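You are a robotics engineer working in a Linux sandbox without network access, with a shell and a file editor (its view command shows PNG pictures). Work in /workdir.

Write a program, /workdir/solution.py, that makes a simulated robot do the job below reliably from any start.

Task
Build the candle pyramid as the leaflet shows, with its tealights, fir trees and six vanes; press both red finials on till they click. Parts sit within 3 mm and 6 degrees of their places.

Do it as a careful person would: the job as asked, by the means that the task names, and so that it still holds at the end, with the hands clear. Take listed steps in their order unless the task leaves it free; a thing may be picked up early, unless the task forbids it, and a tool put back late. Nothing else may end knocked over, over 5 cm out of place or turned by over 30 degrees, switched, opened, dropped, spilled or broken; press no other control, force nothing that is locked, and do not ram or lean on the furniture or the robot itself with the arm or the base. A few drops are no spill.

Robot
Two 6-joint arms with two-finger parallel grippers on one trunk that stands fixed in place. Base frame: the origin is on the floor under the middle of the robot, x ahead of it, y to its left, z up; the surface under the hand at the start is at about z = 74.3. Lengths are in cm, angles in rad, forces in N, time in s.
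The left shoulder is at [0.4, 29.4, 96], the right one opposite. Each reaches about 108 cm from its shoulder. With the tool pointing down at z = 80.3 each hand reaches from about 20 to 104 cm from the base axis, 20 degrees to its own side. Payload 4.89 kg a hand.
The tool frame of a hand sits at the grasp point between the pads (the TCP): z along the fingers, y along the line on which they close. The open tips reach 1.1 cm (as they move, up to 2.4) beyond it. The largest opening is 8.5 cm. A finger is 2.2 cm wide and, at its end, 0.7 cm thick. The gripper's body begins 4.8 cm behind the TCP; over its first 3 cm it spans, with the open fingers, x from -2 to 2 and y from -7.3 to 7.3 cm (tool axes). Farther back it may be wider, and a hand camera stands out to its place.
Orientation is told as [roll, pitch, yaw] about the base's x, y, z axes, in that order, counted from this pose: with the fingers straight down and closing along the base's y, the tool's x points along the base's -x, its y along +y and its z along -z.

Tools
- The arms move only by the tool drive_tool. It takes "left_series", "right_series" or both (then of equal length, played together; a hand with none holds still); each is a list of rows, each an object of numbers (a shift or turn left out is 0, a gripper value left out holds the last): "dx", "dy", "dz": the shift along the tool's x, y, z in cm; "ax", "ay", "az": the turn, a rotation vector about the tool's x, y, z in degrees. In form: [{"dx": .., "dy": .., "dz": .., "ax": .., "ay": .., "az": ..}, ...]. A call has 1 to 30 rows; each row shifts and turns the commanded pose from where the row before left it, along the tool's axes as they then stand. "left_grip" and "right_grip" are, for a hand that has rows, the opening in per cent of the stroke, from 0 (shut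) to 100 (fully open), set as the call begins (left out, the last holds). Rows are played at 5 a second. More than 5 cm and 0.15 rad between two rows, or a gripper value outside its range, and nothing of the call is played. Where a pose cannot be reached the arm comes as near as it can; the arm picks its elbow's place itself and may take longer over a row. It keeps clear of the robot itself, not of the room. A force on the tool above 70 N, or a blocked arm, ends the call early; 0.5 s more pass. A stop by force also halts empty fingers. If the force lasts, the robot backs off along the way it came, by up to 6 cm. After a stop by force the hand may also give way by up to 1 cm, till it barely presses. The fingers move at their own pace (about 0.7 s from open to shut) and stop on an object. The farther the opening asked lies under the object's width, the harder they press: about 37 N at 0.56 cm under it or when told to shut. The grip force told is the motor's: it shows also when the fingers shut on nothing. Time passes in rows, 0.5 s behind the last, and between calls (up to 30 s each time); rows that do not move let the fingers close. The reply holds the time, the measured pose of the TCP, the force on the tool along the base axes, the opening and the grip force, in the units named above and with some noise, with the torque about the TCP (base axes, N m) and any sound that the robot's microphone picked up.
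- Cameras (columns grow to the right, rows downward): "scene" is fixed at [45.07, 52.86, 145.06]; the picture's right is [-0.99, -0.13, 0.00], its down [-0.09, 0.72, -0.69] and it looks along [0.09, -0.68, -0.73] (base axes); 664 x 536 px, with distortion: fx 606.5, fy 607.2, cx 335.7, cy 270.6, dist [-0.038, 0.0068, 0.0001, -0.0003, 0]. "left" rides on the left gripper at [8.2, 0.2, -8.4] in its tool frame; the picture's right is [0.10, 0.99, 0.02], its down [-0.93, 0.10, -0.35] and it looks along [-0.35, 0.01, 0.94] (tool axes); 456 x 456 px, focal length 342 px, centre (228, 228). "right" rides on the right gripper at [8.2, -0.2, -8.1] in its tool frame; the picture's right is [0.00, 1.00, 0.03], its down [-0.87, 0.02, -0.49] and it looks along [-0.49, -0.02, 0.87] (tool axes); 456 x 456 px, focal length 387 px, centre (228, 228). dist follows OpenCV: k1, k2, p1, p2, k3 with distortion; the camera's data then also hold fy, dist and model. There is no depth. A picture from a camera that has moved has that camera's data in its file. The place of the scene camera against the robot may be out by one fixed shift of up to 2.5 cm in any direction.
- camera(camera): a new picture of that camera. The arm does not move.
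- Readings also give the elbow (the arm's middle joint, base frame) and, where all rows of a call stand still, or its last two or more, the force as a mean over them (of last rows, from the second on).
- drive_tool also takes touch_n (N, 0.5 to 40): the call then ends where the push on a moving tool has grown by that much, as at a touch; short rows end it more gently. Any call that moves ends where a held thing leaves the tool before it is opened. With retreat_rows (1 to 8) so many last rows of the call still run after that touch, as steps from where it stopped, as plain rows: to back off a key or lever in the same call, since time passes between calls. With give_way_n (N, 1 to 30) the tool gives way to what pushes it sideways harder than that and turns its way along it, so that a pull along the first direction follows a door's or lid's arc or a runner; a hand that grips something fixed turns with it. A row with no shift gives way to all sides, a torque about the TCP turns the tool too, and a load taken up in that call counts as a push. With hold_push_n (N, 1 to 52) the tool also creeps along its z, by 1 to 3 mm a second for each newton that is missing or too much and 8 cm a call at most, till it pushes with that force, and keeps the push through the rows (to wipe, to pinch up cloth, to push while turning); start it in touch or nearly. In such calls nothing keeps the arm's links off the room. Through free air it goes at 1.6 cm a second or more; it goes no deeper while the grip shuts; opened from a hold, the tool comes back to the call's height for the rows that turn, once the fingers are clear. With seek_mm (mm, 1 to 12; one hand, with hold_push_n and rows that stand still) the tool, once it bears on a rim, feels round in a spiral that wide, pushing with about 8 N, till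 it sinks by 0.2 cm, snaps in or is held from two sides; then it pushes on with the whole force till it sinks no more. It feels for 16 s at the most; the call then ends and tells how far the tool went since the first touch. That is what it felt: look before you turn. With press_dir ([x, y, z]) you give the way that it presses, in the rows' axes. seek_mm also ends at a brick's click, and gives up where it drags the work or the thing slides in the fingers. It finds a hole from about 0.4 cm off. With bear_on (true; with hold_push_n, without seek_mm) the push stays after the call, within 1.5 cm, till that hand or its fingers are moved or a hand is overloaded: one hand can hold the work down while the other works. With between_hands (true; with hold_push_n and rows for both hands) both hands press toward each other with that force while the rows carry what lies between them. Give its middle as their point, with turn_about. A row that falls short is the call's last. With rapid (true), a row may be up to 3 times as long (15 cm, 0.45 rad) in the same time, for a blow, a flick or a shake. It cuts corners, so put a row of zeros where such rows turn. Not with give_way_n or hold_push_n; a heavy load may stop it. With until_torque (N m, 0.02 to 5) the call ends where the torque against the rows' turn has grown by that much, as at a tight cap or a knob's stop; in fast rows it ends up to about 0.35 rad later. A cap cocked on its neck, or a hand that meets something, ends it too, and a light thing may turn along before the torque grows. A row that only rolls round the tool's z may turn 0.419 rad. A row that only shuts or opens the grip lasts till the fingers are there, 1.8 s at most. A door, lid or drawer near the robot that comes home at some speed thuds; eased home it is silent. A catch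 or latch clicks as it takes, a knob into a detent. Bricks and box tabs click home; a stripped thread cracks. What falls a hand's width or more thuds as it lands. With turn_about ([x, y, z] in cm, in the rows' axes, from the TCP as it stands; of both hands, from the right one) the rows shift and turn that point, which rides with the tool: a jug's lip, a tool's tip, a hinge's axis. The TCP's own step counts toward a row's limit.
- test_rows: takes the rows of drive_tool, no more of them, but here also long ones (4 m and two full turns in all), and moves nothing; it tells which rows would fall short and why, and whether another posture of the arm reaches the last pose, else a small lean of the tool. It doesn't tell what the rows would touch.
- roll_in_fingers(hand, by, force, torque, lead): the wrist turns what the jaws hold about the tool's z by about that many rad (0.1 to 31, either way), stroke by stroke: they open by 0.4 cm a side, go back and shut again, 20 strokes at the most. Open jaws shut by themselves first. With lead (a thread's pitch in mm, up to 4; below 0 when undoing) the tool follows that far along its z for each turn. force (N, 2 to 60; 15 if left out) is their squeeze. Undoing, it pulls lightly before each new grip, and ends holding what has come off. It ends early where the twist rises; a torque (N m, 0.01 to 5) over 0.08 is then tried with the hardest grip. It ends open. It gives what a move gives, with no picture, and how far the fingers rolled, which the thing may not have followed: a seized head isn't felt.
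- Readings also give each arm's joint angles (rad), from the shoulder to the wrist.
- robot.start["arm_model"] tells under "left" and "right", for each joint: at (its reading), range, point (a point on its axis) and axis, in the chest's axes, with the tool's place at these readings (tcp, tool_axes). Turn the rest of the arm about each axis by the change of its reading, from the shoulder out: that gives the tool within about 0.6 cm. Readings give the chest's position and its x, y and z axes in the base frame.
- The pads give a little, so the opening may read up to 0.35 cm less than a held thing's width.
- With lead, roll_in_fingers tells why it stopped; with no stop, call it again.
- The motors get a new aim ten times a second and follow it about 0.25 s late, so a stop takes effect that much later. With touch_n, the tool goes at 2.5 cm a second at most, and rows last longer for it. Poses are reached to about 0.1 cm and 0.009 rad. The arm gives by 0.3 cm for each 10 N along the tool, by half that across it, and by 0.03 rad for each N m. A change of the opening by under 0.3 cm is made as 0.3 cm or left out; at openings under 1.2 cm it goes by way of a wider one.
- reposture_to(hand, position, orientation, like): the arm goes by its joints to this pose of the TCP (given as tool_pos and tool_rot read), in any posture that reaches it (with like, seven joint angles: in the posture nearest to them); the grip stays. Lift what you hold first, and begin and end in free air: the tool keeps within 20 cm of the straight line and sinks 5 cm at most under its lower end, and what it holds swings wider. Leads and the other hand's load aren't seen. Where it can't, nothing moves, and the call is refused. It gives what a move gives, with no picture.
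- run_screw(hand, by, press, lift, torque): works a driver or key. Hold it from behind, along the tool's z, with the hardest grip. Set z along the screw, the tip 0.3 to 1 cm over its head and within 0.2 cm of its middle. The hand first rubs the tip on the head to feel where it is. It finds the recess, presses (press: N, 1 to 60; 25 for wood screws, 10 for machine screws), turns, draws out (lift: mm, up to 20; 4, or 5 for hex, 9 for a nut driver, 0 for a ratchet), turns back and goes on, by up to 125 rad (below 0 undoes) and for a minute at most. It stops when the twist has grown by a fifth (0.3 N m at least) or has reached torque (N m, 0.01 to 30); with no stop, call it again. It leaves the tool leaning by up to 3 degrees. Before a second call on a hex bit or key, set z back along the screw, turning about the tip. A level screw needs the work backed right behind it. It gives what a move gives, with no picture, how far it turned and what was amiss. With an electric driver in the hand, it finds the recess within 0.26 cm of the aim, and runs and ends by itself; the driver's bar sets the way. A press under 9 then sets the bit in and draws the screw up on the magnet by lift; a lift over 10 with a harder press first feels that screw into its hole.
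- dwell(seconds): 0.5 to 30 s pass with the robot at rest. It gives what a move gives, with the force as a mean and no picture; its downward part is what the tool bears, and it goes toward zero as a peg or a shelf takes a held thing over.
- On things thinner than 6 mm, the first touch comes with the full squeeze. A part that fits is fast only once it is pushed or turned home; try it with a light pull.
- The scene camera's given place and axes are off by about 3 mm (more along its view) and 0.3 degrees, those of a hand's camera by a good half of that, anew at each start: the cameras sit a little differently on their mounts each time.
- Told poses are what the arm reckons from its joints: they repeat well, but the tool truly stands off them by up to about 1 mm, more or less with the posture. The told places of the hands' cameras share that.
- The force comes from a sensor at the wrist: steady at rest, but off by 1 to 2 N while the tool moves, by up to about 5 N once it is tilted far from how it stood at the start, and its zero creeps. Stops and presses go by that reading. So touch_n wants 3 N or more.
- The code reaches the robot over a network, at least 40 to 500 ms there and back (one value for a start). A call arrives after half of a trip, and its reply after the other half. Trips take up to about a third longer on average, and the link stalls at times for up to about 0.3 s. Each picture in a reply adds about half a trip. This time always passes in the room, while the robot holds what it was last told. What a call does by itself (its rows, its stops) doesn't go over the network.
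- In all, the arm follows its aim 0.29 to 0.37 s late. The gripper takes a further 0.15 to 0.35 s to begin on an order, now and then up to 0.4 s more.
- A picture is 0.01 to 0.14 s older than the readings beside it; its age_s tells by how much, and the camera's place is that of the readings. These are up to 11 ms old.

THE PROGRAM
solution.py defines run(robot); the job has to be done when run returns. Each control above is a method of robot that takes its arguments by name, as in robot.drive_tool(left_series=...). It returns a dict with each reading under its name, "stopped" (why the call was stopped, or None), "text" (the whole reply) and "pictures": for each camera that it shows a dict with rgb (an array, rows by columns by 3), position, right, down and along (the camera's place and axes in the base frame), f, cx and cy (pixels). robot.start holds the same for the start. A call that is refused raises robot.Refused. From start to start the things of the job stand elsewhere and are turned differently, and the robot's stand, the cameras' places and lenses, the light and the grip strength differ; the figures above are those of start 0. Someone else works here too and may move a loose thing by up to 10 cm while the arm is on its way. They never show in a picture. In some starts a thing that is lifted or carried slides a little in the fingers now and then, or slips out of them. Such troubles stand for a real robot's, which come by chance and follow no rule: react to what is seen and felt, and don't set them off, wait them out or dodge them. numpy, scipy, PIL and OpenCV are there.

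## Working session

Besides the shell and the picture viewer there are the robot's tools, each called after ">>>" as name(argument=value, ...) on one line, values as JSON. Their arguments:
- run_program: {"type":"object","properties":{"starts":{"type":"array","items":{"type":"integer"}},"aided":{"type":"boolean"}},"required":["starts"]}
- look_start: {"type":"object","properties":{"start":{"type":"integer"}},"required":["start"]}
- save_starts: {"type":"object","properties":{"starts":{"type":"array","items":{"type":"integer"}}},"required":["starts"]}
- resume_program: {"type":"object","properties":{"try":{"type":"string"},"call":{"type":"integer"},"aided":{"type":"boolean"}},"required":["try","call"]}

Start 0 reads:
time_s: 0.0
left_tool_pos: [55.78, 5.25, 109.75]
left_tool_rot: [0.0, 0.0, 0.0]
left_contact_force: [0.0, 0.0, 0.0]
left_torque: [0.0, 0.0, 0.0]
left_gripper_width: 8.51
left_grip_force: 0.0
left_joint angles: [0.417, 0.269, 0.0, 1.379, 1.648, 1.571, 0.417]
left_elbow: [16.11, 36.8, 137.01]
right_tool_pos: [53.5, -41.96, 101.05]
right_tool_rot: [0.0, 0.0, 0.0]
right_contact_force: [0.0, 0.0, 0.0]
right_torque: [0.0, 0.0, 0.0]
right_gripper_width: 8.51
right_grip_force: 0.1
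right_joint angles: [-0.284, -0.031, 0.0, 1.946, 1.915, 1.571, -0.284]
right_elbow: [4.9, -41.0, 138.5]
chest position: [0.0, 0.01, 96.01]
chest axes: [[1.0, 0.0, 0.0], [0.0, 1.0, 0.0], [0.0, 0.0, 1.0]]
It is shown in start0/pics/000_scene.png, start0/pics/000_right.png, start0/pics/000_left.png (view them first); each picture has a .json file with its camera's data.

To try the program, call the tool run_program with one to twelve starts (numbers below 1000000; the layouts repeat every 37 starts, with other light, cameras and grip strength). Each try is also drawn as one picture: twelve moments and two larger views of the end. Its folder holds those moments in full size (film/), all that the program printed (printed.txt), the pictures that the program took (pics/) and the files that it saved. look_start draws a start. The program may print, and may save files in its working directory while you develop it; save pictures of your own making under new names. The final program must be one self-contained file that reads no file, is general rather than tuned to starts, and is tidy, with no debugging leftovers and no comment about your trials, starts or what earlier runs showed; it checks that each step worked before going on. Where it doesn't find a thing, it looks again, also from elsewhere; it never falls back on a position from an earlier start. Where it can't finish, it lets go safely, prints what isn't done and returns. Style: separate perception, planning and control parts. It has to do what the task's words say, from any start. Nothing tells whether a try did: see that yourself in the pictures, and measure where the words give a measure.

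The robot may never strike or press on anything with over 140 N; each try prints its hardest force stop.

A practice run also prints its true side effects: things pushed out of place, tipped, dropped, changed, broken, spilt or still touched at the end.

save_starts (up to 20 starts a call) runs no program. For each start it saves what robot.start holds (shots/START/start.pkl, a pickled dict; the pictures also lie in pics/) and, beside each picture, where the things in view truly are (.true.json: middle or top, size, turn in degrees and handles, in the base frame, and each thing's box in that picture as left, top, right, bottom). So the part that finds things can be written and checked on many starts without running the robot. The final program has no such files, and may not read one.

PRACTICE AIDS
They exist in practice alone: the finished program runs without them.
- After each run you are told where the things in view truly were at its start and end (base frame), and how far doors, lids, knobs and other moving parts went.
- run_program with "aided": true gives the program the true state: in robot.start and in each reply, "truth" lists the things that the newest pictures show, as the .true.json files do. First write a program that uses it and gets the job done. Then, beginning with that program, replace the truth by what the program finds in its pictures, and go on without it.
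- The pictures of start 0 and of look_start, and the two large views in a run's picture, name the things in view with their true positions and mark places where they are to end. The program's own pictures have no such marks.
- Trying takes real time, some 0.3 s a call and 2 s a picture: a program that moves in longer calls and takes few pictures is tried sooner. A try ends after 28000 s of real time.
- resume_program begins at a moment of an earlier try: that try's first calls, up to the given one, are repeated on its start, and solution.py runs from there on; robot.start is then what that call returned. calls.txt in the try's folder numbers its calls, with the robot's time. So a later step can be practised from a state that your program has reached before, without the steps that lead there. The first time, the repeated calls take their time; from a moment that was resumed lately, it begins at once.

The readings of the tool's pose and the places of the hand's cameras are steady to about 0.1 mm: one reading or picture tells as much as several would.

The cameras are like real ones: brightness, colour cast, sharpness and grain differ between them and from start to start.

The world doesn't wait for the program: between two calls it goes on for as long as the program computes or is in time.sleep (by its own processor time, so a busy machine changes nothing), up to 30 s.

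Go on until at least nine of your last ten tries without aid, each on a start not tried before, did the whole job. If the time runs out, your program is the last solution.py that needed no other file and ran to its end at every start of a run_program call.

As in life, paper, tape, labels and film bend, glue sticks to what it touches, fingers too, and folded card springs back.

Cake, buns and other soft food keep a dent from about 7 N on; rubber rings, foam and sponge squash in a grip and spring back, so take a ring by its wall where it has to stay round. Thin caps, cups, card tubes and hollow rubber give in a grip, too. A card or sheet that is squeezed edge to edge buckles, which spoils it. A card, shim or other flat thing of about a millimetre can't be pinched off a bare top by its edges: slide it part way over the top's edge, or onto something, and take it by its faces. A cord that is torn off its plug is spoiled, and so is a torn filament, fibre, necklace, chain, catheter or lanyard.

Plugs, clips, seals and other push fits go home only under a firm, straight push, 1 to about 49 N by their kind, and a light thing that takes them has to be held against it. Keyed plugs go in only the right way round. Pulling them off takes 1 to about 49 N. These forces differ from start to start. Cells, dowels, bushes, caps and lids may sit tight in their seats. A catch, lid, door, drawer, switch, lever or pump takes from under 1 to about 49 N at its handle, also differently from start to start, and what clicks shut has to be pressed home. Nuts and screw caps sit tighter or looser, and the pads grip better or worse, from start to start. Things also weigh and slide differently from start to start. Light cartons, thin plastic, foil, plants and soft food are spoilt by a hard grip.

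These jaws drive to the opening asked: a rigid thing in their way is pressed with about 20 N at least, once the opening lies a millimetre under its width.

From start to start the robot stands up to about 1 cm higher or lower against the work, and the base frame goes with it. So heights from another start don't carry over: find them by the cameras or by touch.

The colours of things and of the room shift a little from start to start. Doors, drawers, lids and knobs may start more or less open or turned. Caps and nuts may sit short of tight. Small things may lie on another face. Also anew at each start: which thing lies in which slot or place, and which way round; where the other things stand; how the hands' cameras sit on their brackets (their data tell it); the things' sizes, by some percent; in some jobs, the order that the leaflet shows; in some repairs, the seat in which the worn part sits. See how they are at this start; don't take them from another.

```bash
cd /workdir && ls -laR . | head -50 && cat start0/pics/*.json && nproc && free -g && python3 -c "import cv2, scipy, numpy; print(cv2.__version__, scipy.__version__, numpy.__version__)"
```

```text
.:
total 16
drwxr-xr-x  4 agent agent 4096 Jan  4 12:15 .
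drwxr-xr-x 22 root  root  4096 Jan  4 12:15 ..
drwxr-xr-x  2 agent agent 4096 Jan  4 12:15 pics
drwxr-xr-x  3 agent agent 4096 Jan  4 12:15 start0

./pics:
total 8
drwxr-xr-x 2 agent agent 4096 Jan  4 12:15 .
drwxr-xr-x 4 agent agent 4096 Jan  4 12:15 ..

./start0:
total 12
drwxr-xr-x 3 agent agent 4096 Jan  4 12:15 .
drwxr-xr-x 4 agent agent 4096 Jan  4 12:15 ..
drwxr-xr-x 2 agent agent 4096 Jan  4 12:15 pics

./start0/pics:
total 1096
drwxr-xr-x 2 agent agent   4096 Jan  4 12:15 .
drwxr-xr-x 3 agent agent   4096 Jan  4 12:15 ..
-rw-r--r-- 1 agent agent    192 Jan  1  1970 000_left.json
-rw-r--r-- 1 agent agent 312100 Jan  1  1970 000_left.png
-rw-r--r-- 1 agent agent    199 Jan  1  1970 000_right.json
-rw-r--r-- 1 agent agent 274473 Jan  1  1970 000_right.png
-rw-r--r-- 1 agent agent    275 Jan  1  1970 000_scene.json
-rw-r--r-- 1 agent agent 505986 Jan  1  1970 000_scene.png
{"position": [47.5, 5.5, 118.25], "right": [-0.1039, 0.9943, -0.024], "down": [0.9299, 0.1058, 0.3525], "along": [0.353, 0.0143, -0.9355], "f": 342.5, "cx": 228.0, "cy": 228.0, "age_s": 0.042}{"position": [45.23, -42.16, 109.12], "right": [-0.0036, 0.9996, -0.0306], "down": [0.8706, 0.0182, 0.4918], "along": [0.4921, -0.0249, -0.8702], "f": 387.1, "cx": 228.0, "cy": 228.0, "age_s": 0.046}{"position": [45.07, 52.86, 145.06], "right": [-0.9921, -0.1258, 0.0], "down": [-0.0913, 0.7199, -0.6881], "along": [0.0866, -0.6826, -0.7256], "f": 606.5, "cx": 335.7, "cy": 270.6, "fy": 607.2, "dist": [-0.038, 0.0068, 0.0001, -0.0003, 0], "model": "radial", "age_s": 0.066}2
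               total        used        free      shared  buff/cache   available
Mem:               3           0           3           0           0           3
Swap:              0           0           0
4.12.0 1.16.1 2.3.5
```

View /workdir/start0/pics/000_scene.png

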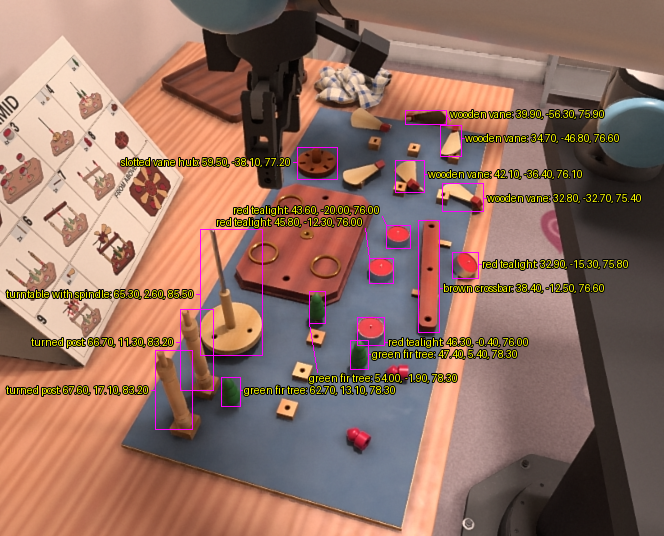

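View /workdir/start0/pics/000_right.png

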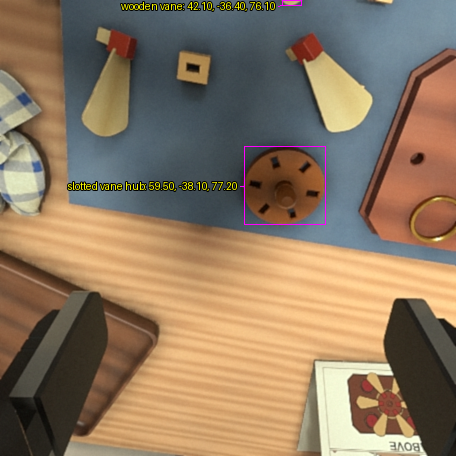

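View /workdir/start0/pics/000_left.png

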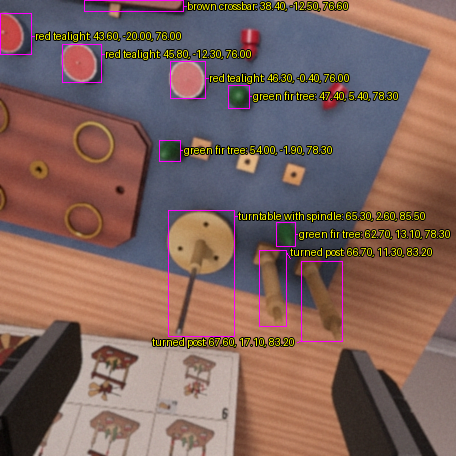

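>>> save_starts(starts=[0,1,2,3,4,5,6,7,8,9,10,11,12,13,14,15,16,17,18,19])

```text
shots/0: start.pkl, pics/000_scene.true.json, pics/000_right.true.json, pics/000_left.true.json
shots/1: start.pkl, pics/000_scene.true.json, pics/000_right.true.json, pics/000_left.true.json
shots/2: start.pkl, pics/000_scene.true.json, pics/000_right.true.json, pics/000_left.true.json
shots/3: start.pkl, pics/000_scene.true.json, pics/000_right.true.json, pics/000_left.true.json
shots/4: start.pkl, pics/000_scene.true.json, pics/000_right.true.json, pics/000_left.true.json
shots/5: start.pkl, pics/000_scene.true.json, pics/000_right.true.json, pics/000_left.true.json
shots/6: start.pkl, pics/000_scene.true.json, pics/000_right.true.json, pics/000_left.true.json
shots/7: start.pkl, pics/000_scene.true.json, pics/000_right.true.json, pics/000_left.true.json
shots/8: start.pkl, pics/000_scene.true.json, pics/000_right.true.json, pics/000_left.true.json
shots/9: start.pkl, pics/000_scene.true.json, pics/000_right.true.json, pics/000_left.true.json
shots/10: start.pkl, pics/000_scene.true.json, pics/000_right.true.json, pics/000_left.true.json
shots/11: start.pkl, pics/000_scene.true.json, pics/000_right.true.json, pics/000_left.true.json
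shots/12: start.pkl, pics/000_scene.true.json, pics/000_right.true.json, pics/000_left.true.json
shots/13: start.pkl, pics/000_scene.true.json, pics/000_right.true.json, pics/000_left.true.json
shots/14: start.pkl, pics/000_scene.true.json, pics/000_right.true.json, pics/000_left.true.json
start 15: the simulator could not run this start; take another
shots/16: start.pkl, pics/000_scene.true.json, pics/000_right.true.json, pics/000_left.true.json
shots/17: start.pkl, pics/000_scene.true.json, pics/000_right.true.json, pics/000_left.true.json
shots/18: start.pkl, pics/000_scene.true.json, pics/000_right.true.json, pics/000_left.true.json
shots/19: start.pkl, pics/000_scene.true.json, pics/000_right.true.json, pics/000_left.true.json
```

>>> save_starts(starts=[20,21,22,23,24,25,26,27,28,29,30,31,32,33,34,35,36])

```text
shots/20: start.pkl, pics/000_scene.true.json, pics/000_right.true.json, pics/000_left.true.json
shots/21: start.pkl, pics/000_scene.true.json, pics/000_right.true.json, pics/000_left.true.json
shots/22: start.pkl, pics/000_scene.true.json, pics/000_right.true.json, pics/000_left.true.json
shots/23: start.pkl, pics/000_scene.true.json, pics/000_right.true.json, pics/000_left.true.json
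shots/24: start.pkl, pics/000_scene.true.json, pics/000_right.true.json, pics/000_left.true.json
shots/25: start.pkl, pics/000_scene.true.json, pics/000_right.true.json, pics/000_left.true.json
shots/26: start.pkl, pics/000_scene.true.json, pics/000_right.true.json, pics/000_left.true.json
shots/27: start.pkl, pics/000_scene.true.json, pics/000_right.true.json, pics/000_left.true.json
shots/28: start.pkl, pics/000_scene.true.json, pics/000_right.true.json, pics/000_left.true.json
shots/29: start.pkl, pics/000_scene.true.json, pics/000_right.true.json, pics/000_left.true.json
shots/30: start.pkl, pics/000_scene.true.json, pics/000_right.true.json, pics/000_left.true.json
start 31: the simulator could not run this start; take another
shots/32: start.pkl, pics/000_scene.true.json, pics/000_right.true.json, pics/000_left.true.json
shots/33: start.pkl, pics/000_scene.true.json, pics/000_right.true.json, pics/000_left.true.json
shots/34: start.pkl, pics/000_scene.true.json, pics/000_right.true.json, pics/000_left.true.json
shots/35: start.pkl, pics/000_scene.true.json, pics/000_right.true.json, pics/000_left.true.json
shots/36: start.pkl, pics/000_scene.true.json, pics/000_right.true.json, pics/000_left.true.json
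```

```bash
cd /workdir && ls shots/0 shots/0/pics && cat shots/0/pics/000_scene.true.json && python3 -c "
import pickle
d=pickle.load(open('shots/0/start.pkl','rb'))
for k,v in d.items():
    if k=='pictures':
        for c,p in v.items():
            print(c,{a:(b.shape if a=='rgb' else b) for a,b in p.items()})
    else: print(k,v)
"; python3 -c "import matplotlib; print(matplotlib.__version__)"; pip list 2>/dev/null
```

```text
shots/0:
pics
start.pkl

shots/0/pics:
000_left.json
000_left.png
000_left.true.json
000_right.json
000_right.png
000_right.true.json
000_scene.json
000_scene.png
000_scene.true.json
{"time_s": 0.0, "things": [{"name": "red tealight", "centre": [46.3, -0.4, 76.0], "size": [3.7, 3.7, 1.7], "yaw": 83.0, "tilt": 0, "foot_top_z": [75.2, 76.9], "box": [357, 317, 384, 345]}, {"name": "red tealight", "centre": [45.8, -12.3, 76.0], "size": [3.7, 3.7, 1.7], "yaw": -39.0, "tilt": 0, "foot_top_z": [75.2, 76.9], "box": [369, 258, 393, 283]}, {"name": "red tealight", "centre": [32.9, -15.3, 75.8], "size": [3.7, 3.7, 1.7], "yaw": -91.0, "tilt": 26, "foot_top_z": [74.1, 77.5], "box": [452, 252, 478, 278]}, {"name": "red tealight", "centre": [43.6, -20.0, 76.0], "size": [3.7, 3.7, 1.7], "yaw": -131.0, "tilt": 0, "foot_top_z": [75.2, 76.9], "box": [386, 225, 410, 248]}, {"name": "turntable with spindle", "centre": [65.3, 2.6, 85.5], "size": [8.4, 8.3, 20.4], "yaw": -99.0, "tilt": 0, "foot_top_z": [75.3, 95.7], "box": [200, 229, 262, 355]}, {"name": "green fir tree", "centre": [54.0, -1.9, 78.3], "size": [2.3, 2.3, 6.3], "yaw": -176.0, "tilt": 0, "foot_top_z": [75.2, 81.5], "box": [309, 291, 325, 323]}, {"name": "green fir tree", "centre": [47.4, 5.4, 78.3], "size": [2.3, 2.3, 6.3], "yaw": -21.0, "tilt": 0, "foot_top_z": [75.2, 81.5], "box": [350, 340, 368, 369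]}, {"name": "green fir tree", "centre": [62.7, 13.1, 78.3], "size": [2.3, 2.3, 6.3], "yaw": -169.0, "tilt": 0, "foot_top_z": [75.2, 81.5], "box": [221, 377, 240, 406]}, {"name": "turned post", "centre": [66.7, 11.3, 83.2], "size": [2.0, 2.0, 15.8], "yaw": -129.0, "tilt": 0, "foot_top_z": [75.3, 91.0], "box": [180, 309, 213, 390]}, {"name": "turned post", "centre": [67.6, 17.1, 83.2], "size": [2.0, 2.0, 15.8], "yaw": -99.0, "tilt": 0, "foot_top_z": [75.3, 91.0], "box": [155, 350, 192, 429]}, {"name": "brown crossbar", "centre": [38.4, -12.5, 76.6], "size": [22.3, 2.5, 1.2], "yaw": 90.0, "tilt": 0, "foot_top_z": [76.0, 77.2], "box": [418, 220, 439, 332]}, {"name": "slotted vane hub", "centre": [59.5, -38.1, 77.2], "size": [7.2, 7.2, 4.0], "yaw": -99.0, "tilt": 0, "foot_top_z": [75.2, 79.2], "box": [297, 147, 337, 179]}, {"name": "wooden vane", "centre": [32.8, -32.7, 75.4], "size": [8.1, 3.7, 3.3], "yaw": -46.0, "tilt": 27, "foot_top_z": [72.5, 78.3], "box": [442, 183, 483, 211]}, {"name": "wooden vane", "centre": [39.9, -56.3, 75.9], "size": [8.1, 3.7, 3.3], "yaw": 168.0, "tilt": 101, "foot_top_z": [73.0, 78.8], "box": [405, 110, 446, 124]}, {"name": "wooden vane", "centre": [34.7, -46.8, 76.6], "size": [8.1, 3.7, 3.3], "yaw": 83.0, "tilt": 4, "foot_top_z": [74.7, 78.6], "box": [440, 125, 461, 156]}, {"name": "wooden vane", "centre": [42.1, -36.4, 76.1], "size": [8.1, 3.7, 3.3], "yaw": -74.0, "tilt": 52, "foot_top_z": [73.2, 78.9], "box": [395, 160, 424, 192]}]}stopped None
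text time_s: 0.0
left_tool_pos: [55.78, 5.25, 109.75]
left_tool_rot: [0.0, 0.0, 0.0]
left_contact_force: [0.0, 0.0, 0.0]
left_torque: [0.0, 0.0, 0.0]
left_gripper_width: 8.51
left_grip_force: 0.0
left_joint angles: [0.417, 0.269, 0.0, 1.379, 1.648, 1.571, 0.417]
left_elbow: [16.11, 36.8, 137.01]
right_tool_pos: [53.5, -41.96, 101.05]
right_tool_rot: [0.0, 0.0, 0.0]
right_contact_force: [0.0, 0.0, 0.0]
right_torque: [0.0, 0.0, 0.0]
right_gripper_width: 8.51
right_grip_force: 0.1
right_joint angles: [-0.284, -0.031, 0.0, 1.946, 1.915, 1.571, -0.284]
right_elbow: [4.9, -41.0, 138.5]
chest position: [0.0, 0.01, 96.01]
chest axes: [[1.0, 0.0, 0.0], [0.0, 1.0, 0.0], [0.0, 0.0, 1.0]]
time_s 0.0
left_tool_pos [55.78, 5.25, 109.75]
left_tool_rot [0.0, 0.0, 0.0]
left_contact_force [0.0, 0.0, 0.0]
left_torque [0.0, 0.0, 0.0]
left_gripper_width 8.51
left_grip_force 0.0
left_joint angles [0.417, 0.269, 0.0, 1.379, 1.648, 1.571, 0.417]
left_elbow [16.11, 36.8, 137.01]
right_tool_pos [53.5, -41.96, 101.05]
right_tool_rot [0.0, 0.0, 0.0]
right_contact_force [0.0, 0.0, 0.0]
right_torque [0.0, 0.0, 0.0]
right_gripper_width 8.51
right_grip_force 0.1
right_joint angles [-0.284, -0.031, 0.0, 1.946, 1.915, 1.571, -0.284]
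right_elbow [4.9, -41.0, 138.5]
chest position [0.0, 0.01, 96.01]
chest axes [[1.0, 0.0, 0.0], [0.0, 1.0, 0.0], [0.0, 0.0, 1.0]]
scene {'position': array([ 45.07,  52.86, 145.06]), 'right': array([-0.9921, -0.1258,  0.    ]), 'down': array([-0.0913,  0.7199, -0.6881]), 'along': array([ 0.0866, -0.6826, -0.7256]), 'f': 606.5, 'cx': 335.7, 'cy': 270.6, 'fy': 607.2, 'dist': array([-0.038 ,  0.0068,  0.0001, -0.0003,  0.    ]), 'model': 'radial', 'age_s': 0.066, 'rgb': (536, 664, 3)}
right {'position': array([ 45.23, -42.16, 109.12]), 'right': array([-0.0036,  0.9996, -0.0306]), 'down': array([0.8706, 0.0182, 0.4918]), 'along': array([ 0.4921, -0.0249, -0.8702]), 'f': 387.1, 'cx': 228.0, 'cy': 228.0, 'age_s': 0.046, 'rgb': (456, 456, 3)}
left {'position': array([ 47.5 ,   5.5 , 118.25]), 'right': array([-0.1039,  0.9943, -0.024 ]), 'down': array([0.9299, 0.1058, 0.3525]), 'along': array([ 0.353 ,  0.0143, -0.9355]), 'f': 342.5, 'cx': 228.0, 'cy': 228.0, 'age_s': 0.042, 'rgb': (456, 456, 3)}
arm_model {'left': {'at': [0.41766, 0.2693, 0.0, 1.37846, 1.64811, 1.57062, 0.41713], 'range': [[-2.96706, 2.96706], [-1.65806, 1.95477], [0.0, 0.0], [0.03491, 2.86234], [-1.15192, 4.76475], [-2.96706, 2.96706], [-3.05433, 3.05433]], 'point': [[6.0, 42.0, 0.0], [0.4, 29.39, 0.0], [0.4, 29.39, 0.0], [16.05, 36.77, 40.97], [51.77, 20.92, 37.95], [46.62, 9.31, 37.95], [55.77, 5.25, 27.96]], 'axis': [[0.0, 0.0, -1.0], [0.4056, 0.914, 0.0], [0.0, 0.0, 0.0], [0.4056, 0.914, 0.0], [-0.4056, -0.914, 0.0], [0.914, -0.4056, 0.0003], [-0.0002, 0.0002, 1.0]], 'slides': [False, False, False, False, False, False, False], 'tcp': [55.77, 5.25, 13.75], 'tool_axes': [[-1.0, 0.0005, -0.0002], [0.0005, 1.0, -0.0002], [0.0002, -0.0002, -1.0]]}, 'right': {'at': [-0.28484, -0.03124, 0.0, 1.94569, 1.9141, 1.57115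, -0.28484], 'range': [[-2.96706, 2.96706], [-1.65806, 1.95477], [0.0, 0.0], [0.03491, 2.86234], [-1.15192, 4.76475], [-2.96706, 2.96706], [-3.05433, 3.05433]], 'point': [[6.0, -42.0, 0.0], [9.88, -28.76, 0.0], [9.88, -28.76, 0.0], [4.92, -40.95, 42.48], [40.34, -51.33, 29.27], [43.91, -39.14, 29.27], [53.5, -41.95, 19.27]], 'axis': [[0.0, 0.0, 1.0], [0.2811, 0.9597, 0.0], [0.0, 0.0, 0.0], [0.2811, 0.9597, 0.0], [-0.2811, -0.9597, 0.0], [-0.9597, 0.2811, 0.0003], [-0.0004, -0.0002, -1.0]], 'slides': [False, False, False, False, False, False, False], 'tcp': [53.5, -41.96, 5.07], 'tool_axes': [[-1.0, 0.0001, 0.0004], [0.0001, 1.0, -0.0002], [-0.0004, -0.0002, -1.0]]}}Traceback (most recent call last):
  File "<string>", line 1, in <module>
    import matplotlib; print(matplotlib.__version__)
    ^^^^^^^^^^^^^^^^^
ModuleNotFoundError: No module named 'matplotlib'
```

```bash
cd /workdir && mkdir -p v && python3 -c "
import cv2, numpy as np, os
ids=[i for i in range(37) if os.path.exists(f'shots/{i}/start.pkl')]
for k in range(0,len(ids),6):
    ims=[cv2.imread(f'shots/{i}/pics/000_scene.png') for i in ids[k:k+6]]
    for im,i in zip(ims,ids[k:k+6]): print(i,im.shape); cv2.putText(im,str(i),(5,25),0,1,(0,255,255),2)
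    ims=[cv2.resize(im,(664,536)) for im in ims]
    while len(ims)<6: ims.append(ims[0]*0)
    cv2.imwrite(f'v/m{k//6}.jpg',np.vstack([np.hstack(ims[:3]),np.hstack(ims[3:])]))
"; cat shots/0/pics/000_left.true.json; echo; cat shots/0/pics/000_right.true.json
```

```text
0 (536, 664, 3)
1 (536, 664, 3)
2 (536, 664, 3)
3 (536, 664, 3)
4 (536, 664, 3)
5 (536, 664, 3)
6 (536, 664, 3)
7 (536, 664, 3)
8 (536, 664, 3)
9 (536, 664, 3)
10 (536, 664, 3)
11 (536, 664, 3)
12 (536, 664, 3)
13 (536, 664, 3)
14 (536, 664, 3)
16 (536, 664, 3)
17 (536, 664, 3)
18 (536, 664, 3)
19 (536, 664, 3)
20 (536, 664, 3)
21 (536, 664, 3)
22 (536, 664, 3)
23 (536, 664, 3)
24 (536, 664, 3)
25 (536, 664, 3)
26 (536, 664, 3)
27 (536, 664, 3)
28 (536, 664, 3)
29 (536, 664, 3)
30 (536, 664, 3)
32 (536, 664, 3)
33 (536, 664, 3)
34 (536, 664, 3)
35 (536, 664, 3)
36 (536, 664, 3)
{"time_s": 0.0, "things": [{"name": "red tealight", "centre": [46.3, -0.4, 76.0], "size": [3.7, 3.7, 1.7], "yaw": 83.0, "tilt": 0, "foot_top_z": [75.2, 76.9], "box": [170, 61, 205, 98]}, {"name": "red tealight", "centre": [45.8, -12.3, 76.0], "size": [3.7, 3.7, 1.7], "yaw": -39.0, "tilt": 0, "foot_top_z": [75.2, 76.9], "box": [62, 44, 101, 82]}, {"name": "red tealight", "centre": [32.9, -15.3, 75.8], "size": [3.7, 3.7, 1.7], "yaw": -91.0, "tilt": 26, "foot_top_z": [74.1, 77.5]}, {"name": "red tealight", "centre": [43.6, -20.0, 76.0], "size": [3.7, 3.7, 1.7], "yaw": -131.0, "tilt": 0, "foot_top_z": [75.2, 76.9], "box": [0, 13, 31, 54]}, {"name": "turntable with spindle", "centre": [65.3, 2.6, 85.5], "size": [8.4, 8.3, 20.4], "yaw": -99.0, "tilt": 0, "foot_top_z": [75.3, 95.7], "box": [168, 210, 234, 336]}, {"name": "green fir tree", "centre": [54.0, -1.9, 78.3], "size": [2.3, 2.3, 6.3], "yaw": -176.0, "tilt": 0, "foot_top_z": [75.2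, 81.5], "box": [159, 140, 180, 161]}, {"name": "green fir tree", "centre": [47.4, 5.4, 78.3], "size": [2.3, 2.3, 6.3], "yaw": -21.0, "tilt": 0, "foot_top_z": [75.2, 81.5], "box": [228, 85, 249, 108]}, {"name": "green fir tree", "centre": [62.7, 13.1, 78.3], "size": [2.3, 2.3, 6.3], "yaw": -169.0, "tilt": 0, "foot_top_z": [75.2, 81.5], "box": [276, 222, 295, 246]}, {"name": "turned post", "centre": [66.7, 11.3, 83.2], "size": [2.0, 2.0, 15.8], "yaw": -129.0, "tilt": 0, "foot_top_z": [75.3, 91.0], "box": [259, 250, 286, 326]}, {"name": "turned post", "centre": [67.6, 17.1, 83.2], "size": [2.0, 2.0, 15.8], "yaw": -99.0, "tilt": 0, "foot_top_z": [75.3, 91.0], "box": [301, 261, 342, 341]}, {"name": "brown crossbar", "centre": [38.4, -12.5, 76.6], "size": [22.3, 2.5, 1.2], "yaw": 90.0, "tilt": 0, "foot_top_z": [76.0, 77.2], "box": [84, 0, 183, 11]}, {"name": "slotted vane hub", "centre": [59.5, -38.1, 77.2], "size": [7.2, 7.2, 4.0], "yaw": -99.0, "tilt": 0, "foot_top_z": [75.2, 79.2]}, {"name": "wooden vane", "centre": [32.8, -32.7, 75.4], "size": [8.1, 3.7, 3.3], "yaw": -46.0, "tilt": 27, "foot_top_z": [72.5, 78.3]}, {"name": "wooden vane", "centre": [39.9, -56.3, 75.9], "size": [8.1, 3.7, 3.3], "yaw": 168.0, "tilt": 101, "foot_top_z": [73.0, 78.8]}, {"name": "wooden vane", "centre": [34.7, -46.8, 76.6], "size": [8.1, 3.7, 3.3], "yaw": 83.0, "tilt": 4, "foot_top_z": [74.7, 78.6]}, {"name": "wooden vane", "centre": [42.1, -36.4, 76.1], "size": [8.1, 3.7, 3.3], "yaw": -74.0, "tilt": 52, "foot_top_z": [73.2, 78.9]}]}
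{"time_s": 0.0, "things": [{"name": "red tealight", "centre": [46.3, -0.4, 76.0], "size": [3.7, 3.7, 1.7], "yaw": 83.0, "tilt": 0, "foot_top_z": [75.2, 76.9]}, {"name": "red tealight", "centre": [45.8, -12.3, 76.0], "size": [3.7, 3.7, 1.7], "yaw": -39.0, "tilt": 0, "foot_top_z": [75.2, 76.9]}, {"name": "red tealight", "centre": [32.9, -15.3, 75.8], "size": [3.7, 3.7, 1.7], "yaw": -91.0, "tilt": 26, "foot_top_z": [74.1, 77.5]}, {"name": "red tealight", "centre": [43.6, -20.0, 76.0], "size": [3.7, 3.7, 1.7], "yaw": -131.0, "tilt": 0, "foot_top_z": [75.2, 76.9]}, {"name": "turntable with spindle", "centre": [65.3, 2.6, 85.5], "size": [8.4, 8.3, 20.4], "yaw": -99.0, "tilt": 0, "foot_top_z": [75.3, 95.7]}, {"name": "green fir tree", "centre": [54.0, -1.9, 78.3], "size": [2.3, 2.3, 6.3], "yaw": -176.0, "tilt": 0, "foot_top_z": [75.2, 81.5]}, {"name": "green fir tree", "centre": [47.4, 5.4, 78.3], "size": [2.3, 2.3, 6.3], "yaw": -21.0, "tilt": 0, "foot_top_z": [75.2, 81.5]}, {"name": "green fir tree", "centre": [62.7, 13.1, 78.3], "size": [2.3, 2.3, 6.3], "yaw": -169.0, "tilt": 0, "foot_top_z": [75.2, 81.5]}, {"name": "turned post", "centre": [66.7, 11.3, 83.2], "size": [2.0, 2.0, 15.8], "yaw": -129.0, "tilt": 0, "foot_top_z": [75.3, 91.0]}, {"name": "turned post", "centre": [67.6, 17.1, 83.2], "size": [2.0, 2.0, 15.8], "yaw": -99.0, "tilt": 0, "foot_top_z": [75.3, 91.0]}, {"name": "brown crossbar", "centre": [38.4, -12.5, 76.6], "size": [22.3, 2.5, 1.2], "yaw": 90.0, "tilt": 0, "foot_top_z": [76.0, 77.2]}, {"name": "slotted vane hub", "centre": [59.5, -38.1, 77.2], "size": [7.2, 7.2, 4.0], "yaw": -99.0, "tilt": 0, "foot_top_z": [75.2, 79.2], "box": [244, 146, 325, 224]}, {"name": "wooden vane", "centre": [32.8, -32.7, 75.4], "size": [8.1, 3.7, 3.3], "yaw": -46.0, "tilt": 27, "foot_top_z":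 [72.5, 78.3]}, {"name": "wooden vane", "centre": [39.9, -56.3, 75.9], "size": [8.1, 3.7, 3.3], "yaw": 168.0, "tilt": 101, "foot_top_z": [73.0, 78.8]}, {"name": "wooden vane", "centre": [34.7, -46.8, 76.6], "size": [8.1, 3.7, 3.3], "yaw": 83.0, "tilt": 4, "foot_top_z": [74.7, 78.6]}, {"name": "wooden vane", "centre": [42.1, -36.4, 76.1], "size": [8.1, 3.7, 3.3], "yaw": -74.0, "tilt": 52, "foot_top_z": [73.2, 78.9], "box": [282, 0, 301, 5]}]}
```

View /workdir/v/m0.jpg

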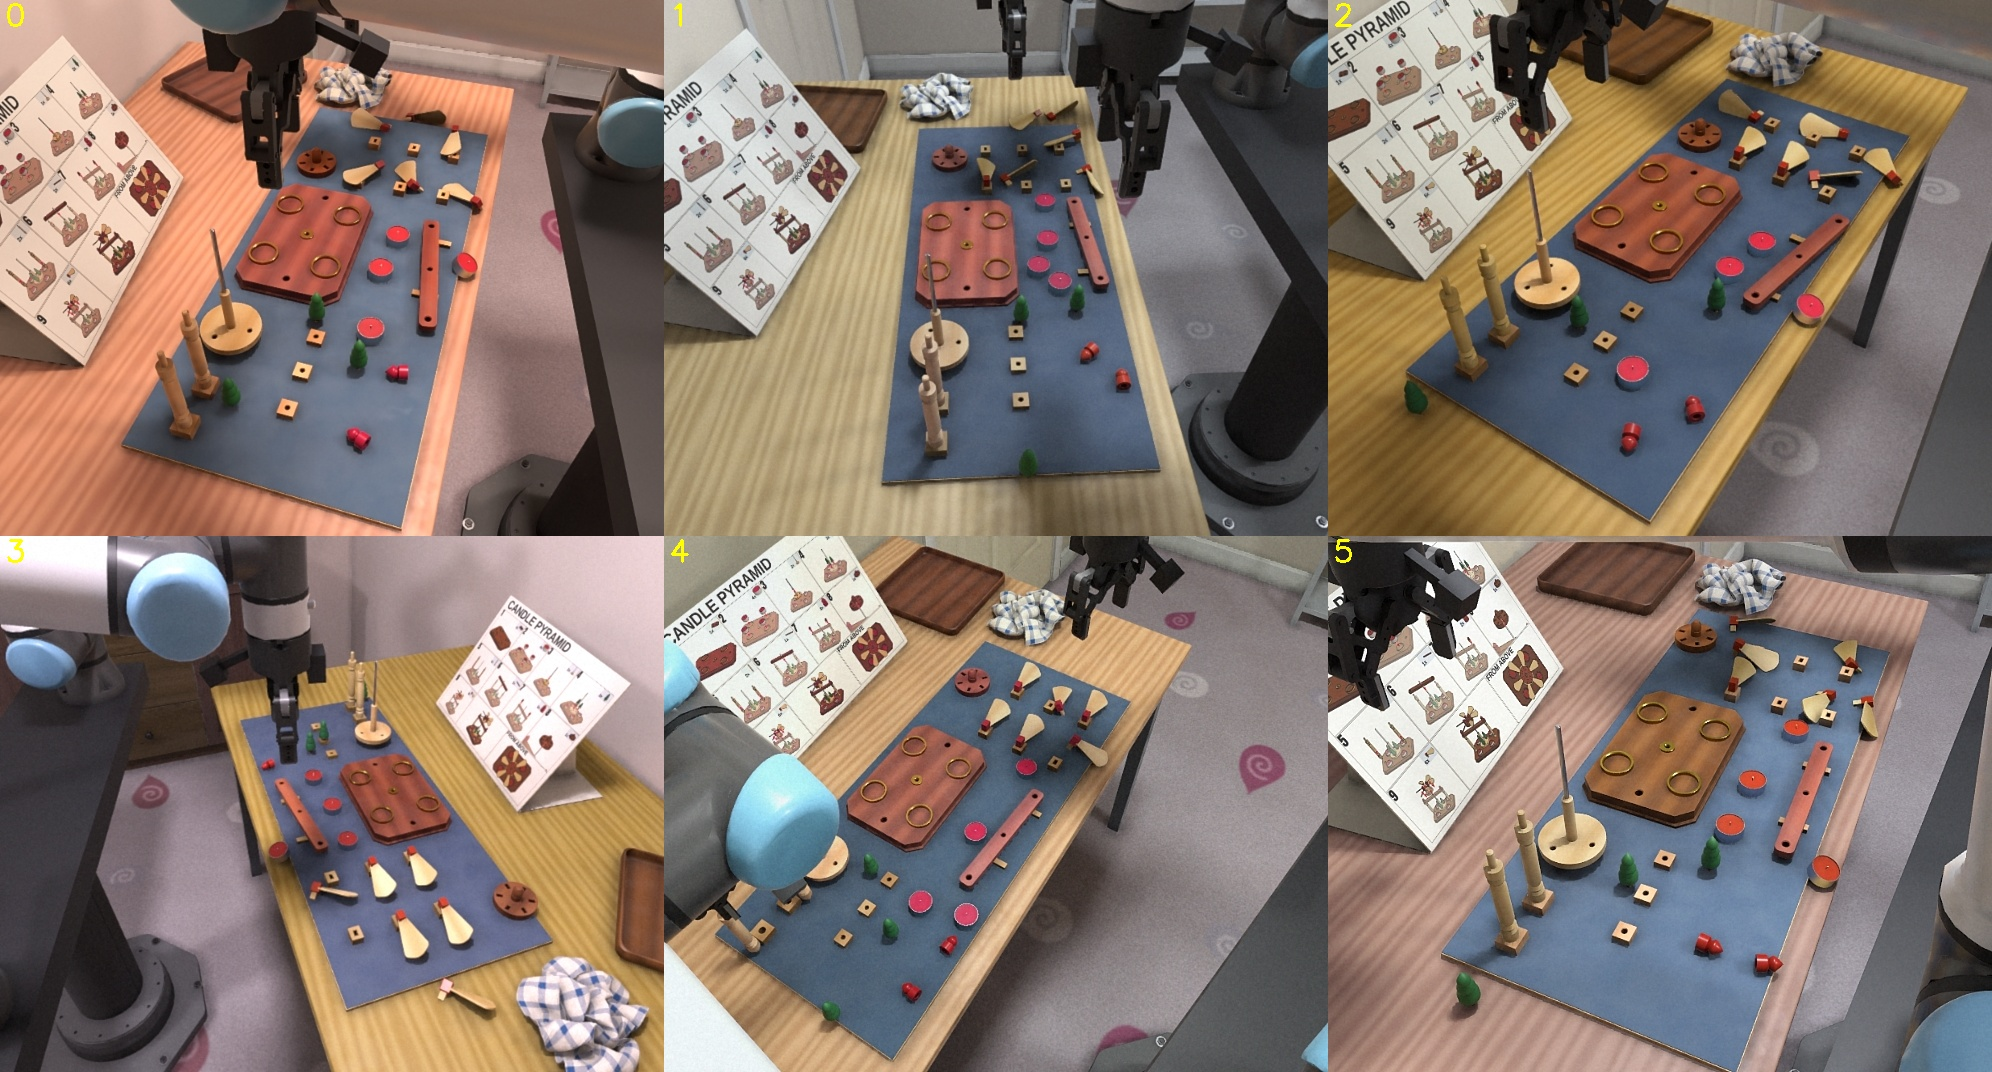

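View /workdir/v/m1.jpg

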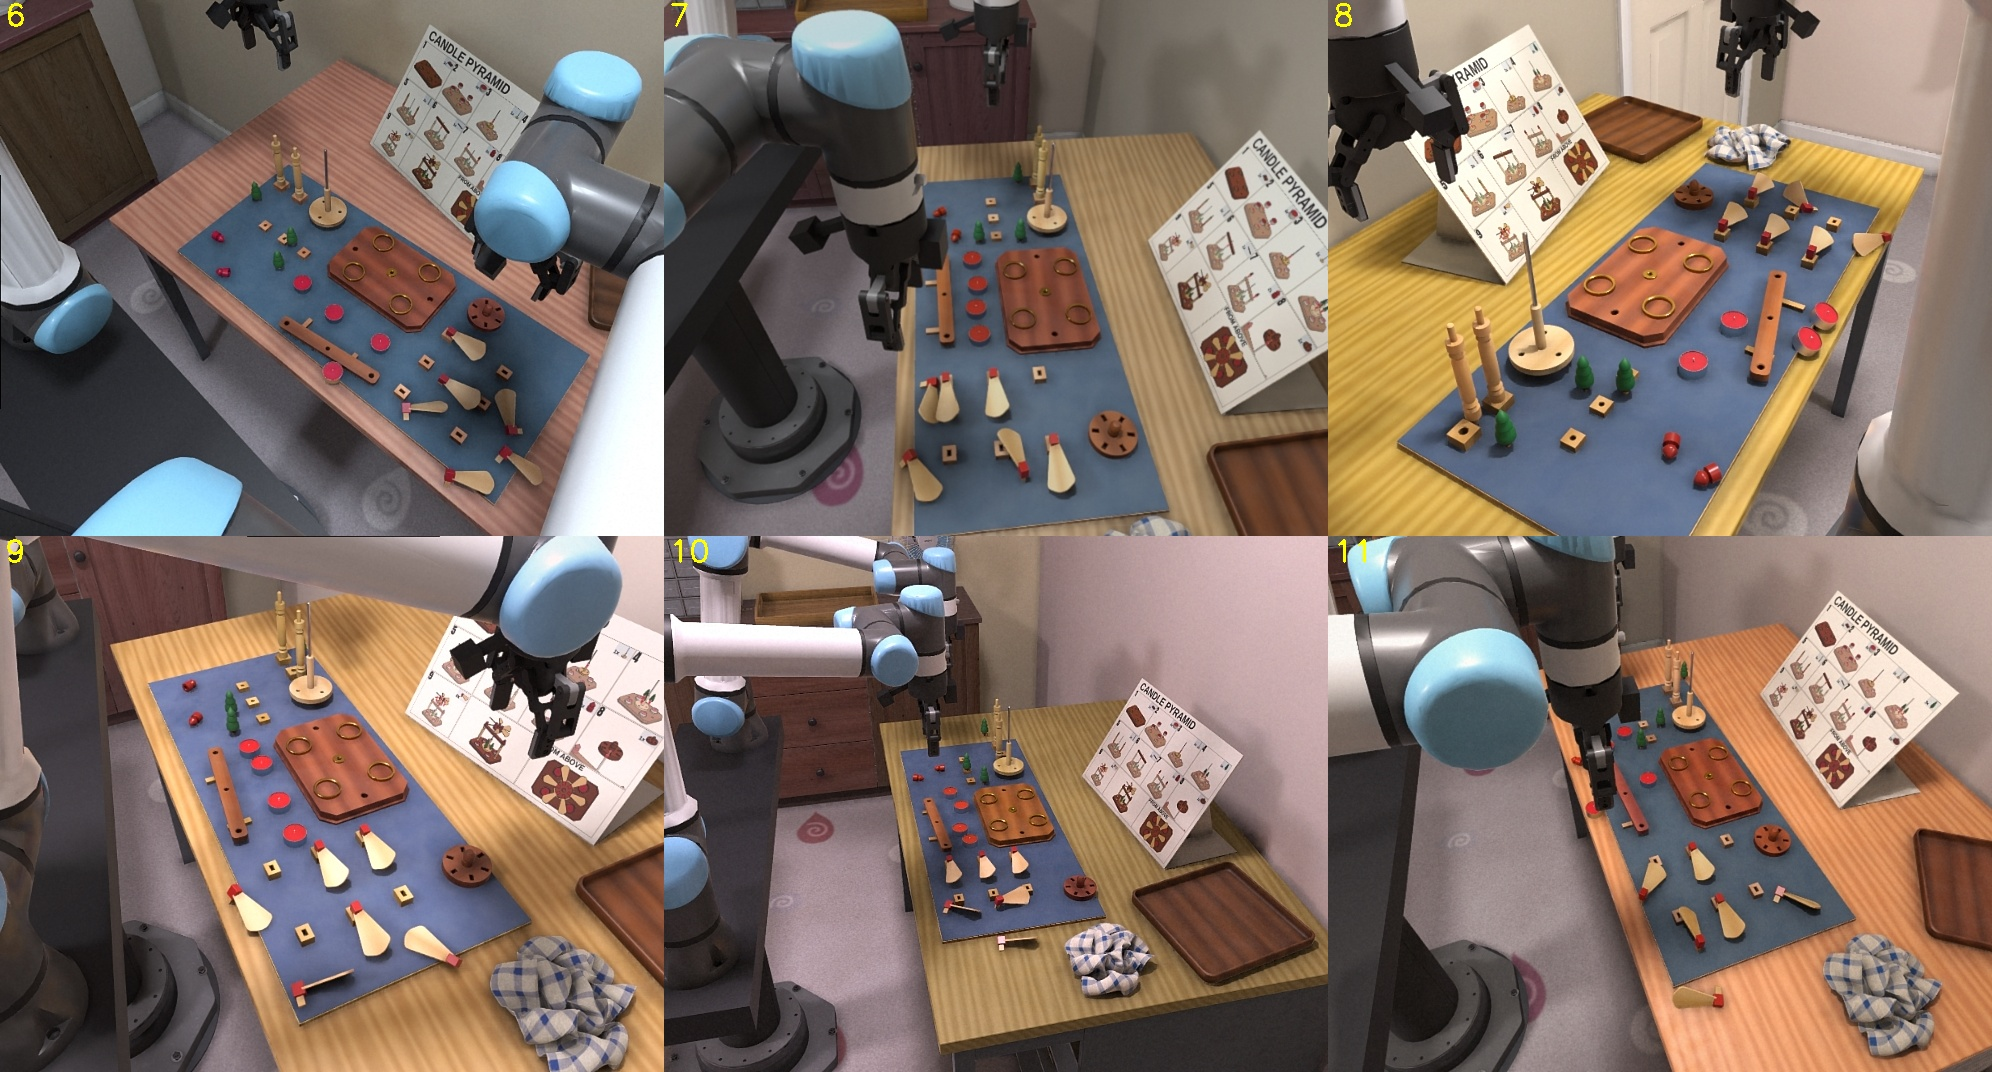

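View /workdir/v/m2.jpg

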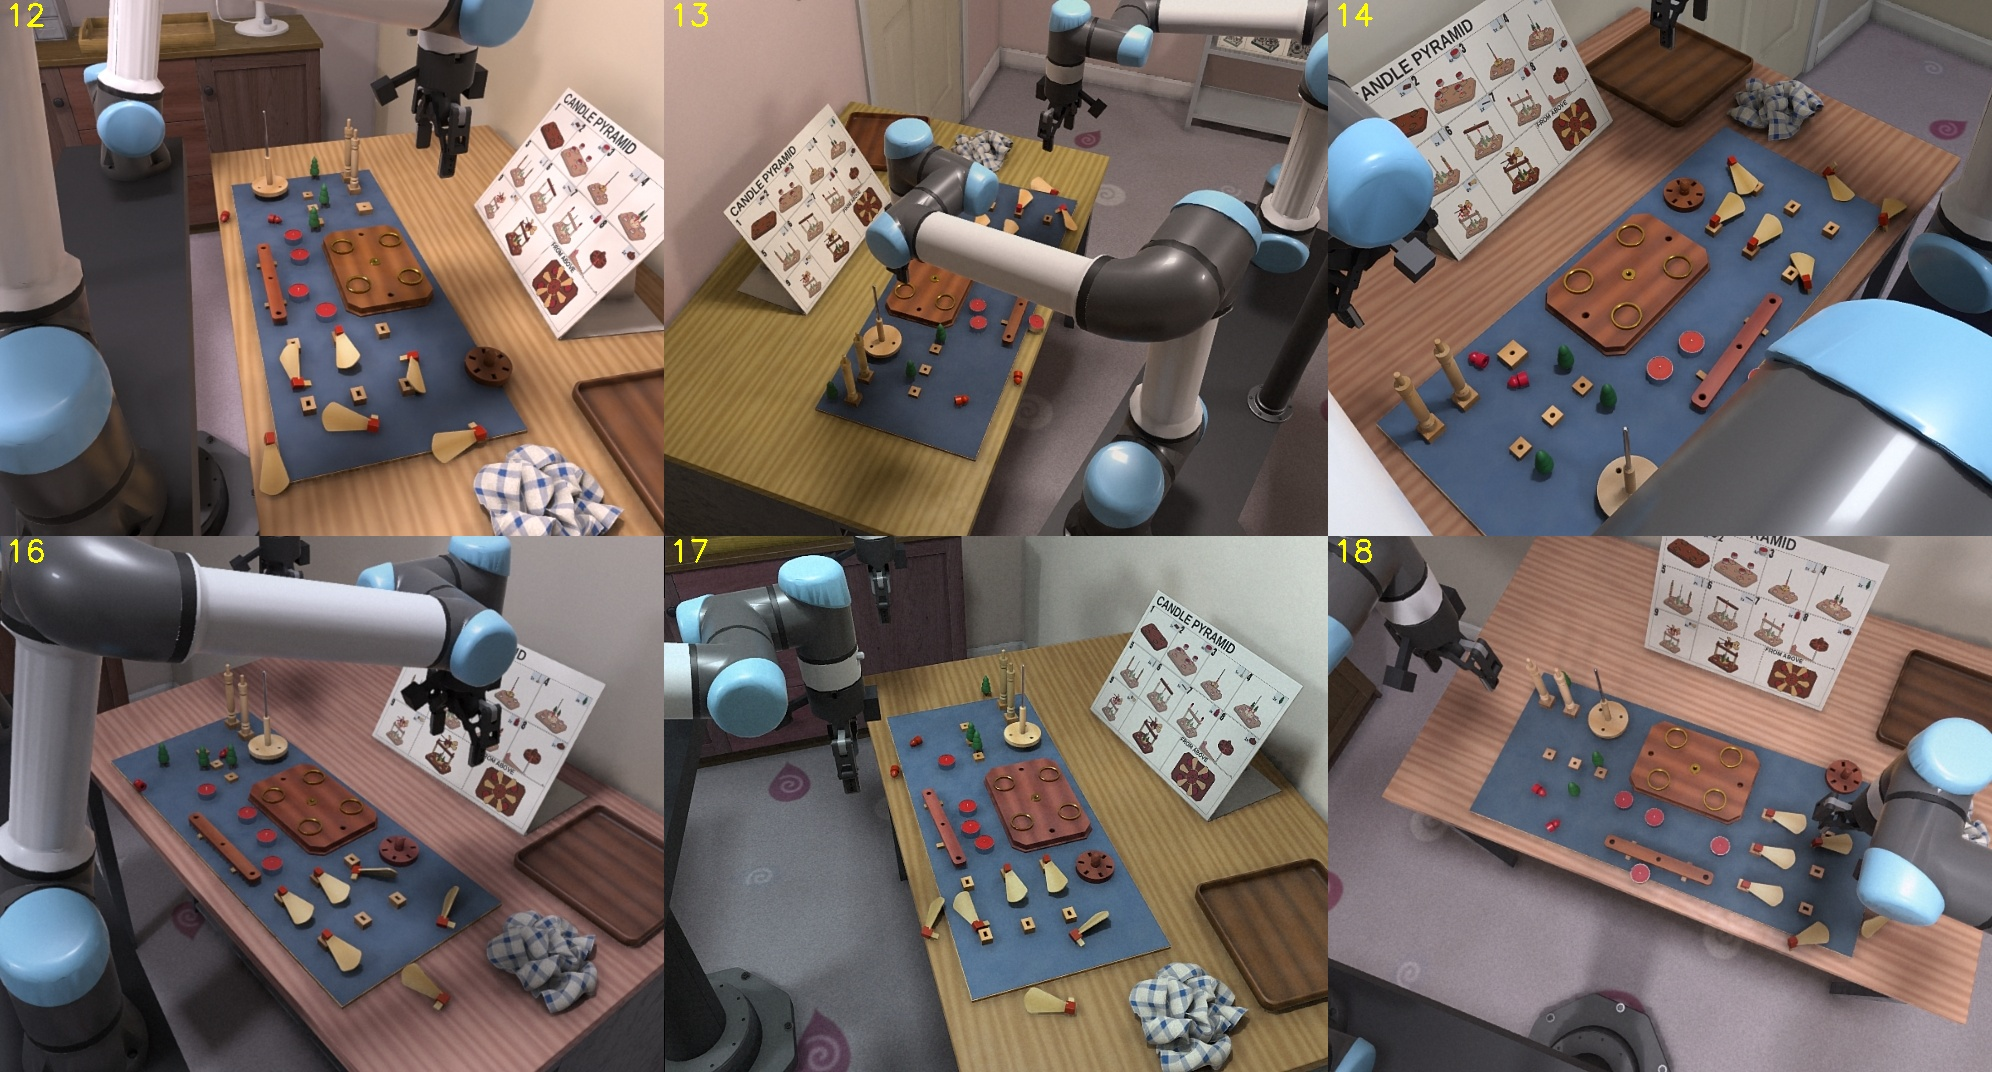

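```bash
cd /workdir && cat > lst.py <<'E'
import json,os,sys,collections
ids=[i for i in range(37) if os.path.exists(f'shots/{i}/start.pkl')]
by=collections.defaultdict(list)
for i in ids:
    seen=set()
    for c in ('scene','left','right'):
        for t in json.load(open(f'shots/{i}/pics/000_{c}.true.json'))['things']:
            k=(t['name'],tuple(t.get('centre',t.get('top',[]))))
            if k in seen: continue
            seen.add(k); by[t['name']].append((i,t))
import numpy as np
for n,l in by.items():
    c=np.array([t['centre'] for i,t in l]); s=np.array([t['size'] for i,t in l])
    print(n,len(l),c.min(0),c.max(0),'size',s.min(0),s.max(0),'tilts',sorted(collections.Counter(t['tilt'] for i,t in l).items()), set(k for i,t in l for k in t))
E
python3 lst.py
```

```text
red tealight 138 [ 22.9 -27.   74.1] [72.5 38.2 76.6] size [3.5 3.5 1.6] [3.8 3.8 1.7] tilts [(0, 123), (15, 2), (16, 1), (17, 5), (18, 1), (19, 2), (23, 1), (25, 1), (26, 2)] {'box', 'name', 'foot_top_z', 'size', 'tilt', 'centre', 'yaw'}
turntable with spindle 35 [31.8  1.4 83.8] [86.  36.1 86. ] size [ 8.   7.8 19.4] [ 8.6  8.5 20.9] tilts [(0, 35)] {'box', 'name', 'foot_top_z', 'size', 'tilt', 'centre', 'yaw'}
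green fir tree 105 [34.5 -5.5 75.1] [84.5 50.1 78.9] size [2.2 2.2 5.9] [2.4 2.4 6.4] tilts [(0, 104), (99, 1)] {'box', 'name', 'foot_top_z', 'size', 'tilt', 'centre', 'yaw'}
turned post 70 [51.4  8.2 81.6] [85.2 52.4 83.8] size [ 1.9  1.9 14.9] [ 2.   2.  16.1] tilts [(0, 70)] {'box', 'name', 'foot_top_z', 'size', 'tilt', 'centre', 'yaw'}
brown crossbar 35 [ 29.8 -16.6  75.2] [65.7  9.1 77.1] size [21.1  2.4  1.1] [22.8  2.6  1.2] tilts [(0, 35)] {'box', 'name', 'foot_top_z', 'size', 'tilt', 'centre', 'yaw'}
slotted vane hub 35 [ 54.  -47.   75.8] [90.9 -7.9 77.8] size [6.9 6.9 3.8] [7.4 7.4 4.1] tilts [(0, 35)] {'box', 'name', 'foot_top_z', 'size', 'tilt', 'centre', 'yaw'}
wooden vane 142 [ 22.6 -59.9  74.2] [83.9 -4.8 77.5] size [7.7 3.5 3.2] [8.3 3.8 3.4] tilts [(3, 50), (4, 1), (5, 1), (6, 2), (11, 3), (12, 1), (13, 3), (14, 1), (19, 1), (20, 1), (24, 1), (27, 2), (33, 1), (34, 4), (35, 1), (36, 3), (39, 2), (43, 2), (44, 2), (45, 2), (46, 1), (50, 1), (51, 2), (52, 1), (53, 1), (54, 1), (55, 1), (57, 1), (58, 1), (59, 3), (64, 2), (72, 31), (76, 1), (78, 1), (90, 7), (101, 1), (117, 1), (150, 1)] {'box', 'name', 'foot_top_z', 'size', 'tilt', 'centre', 'yaw'}
```

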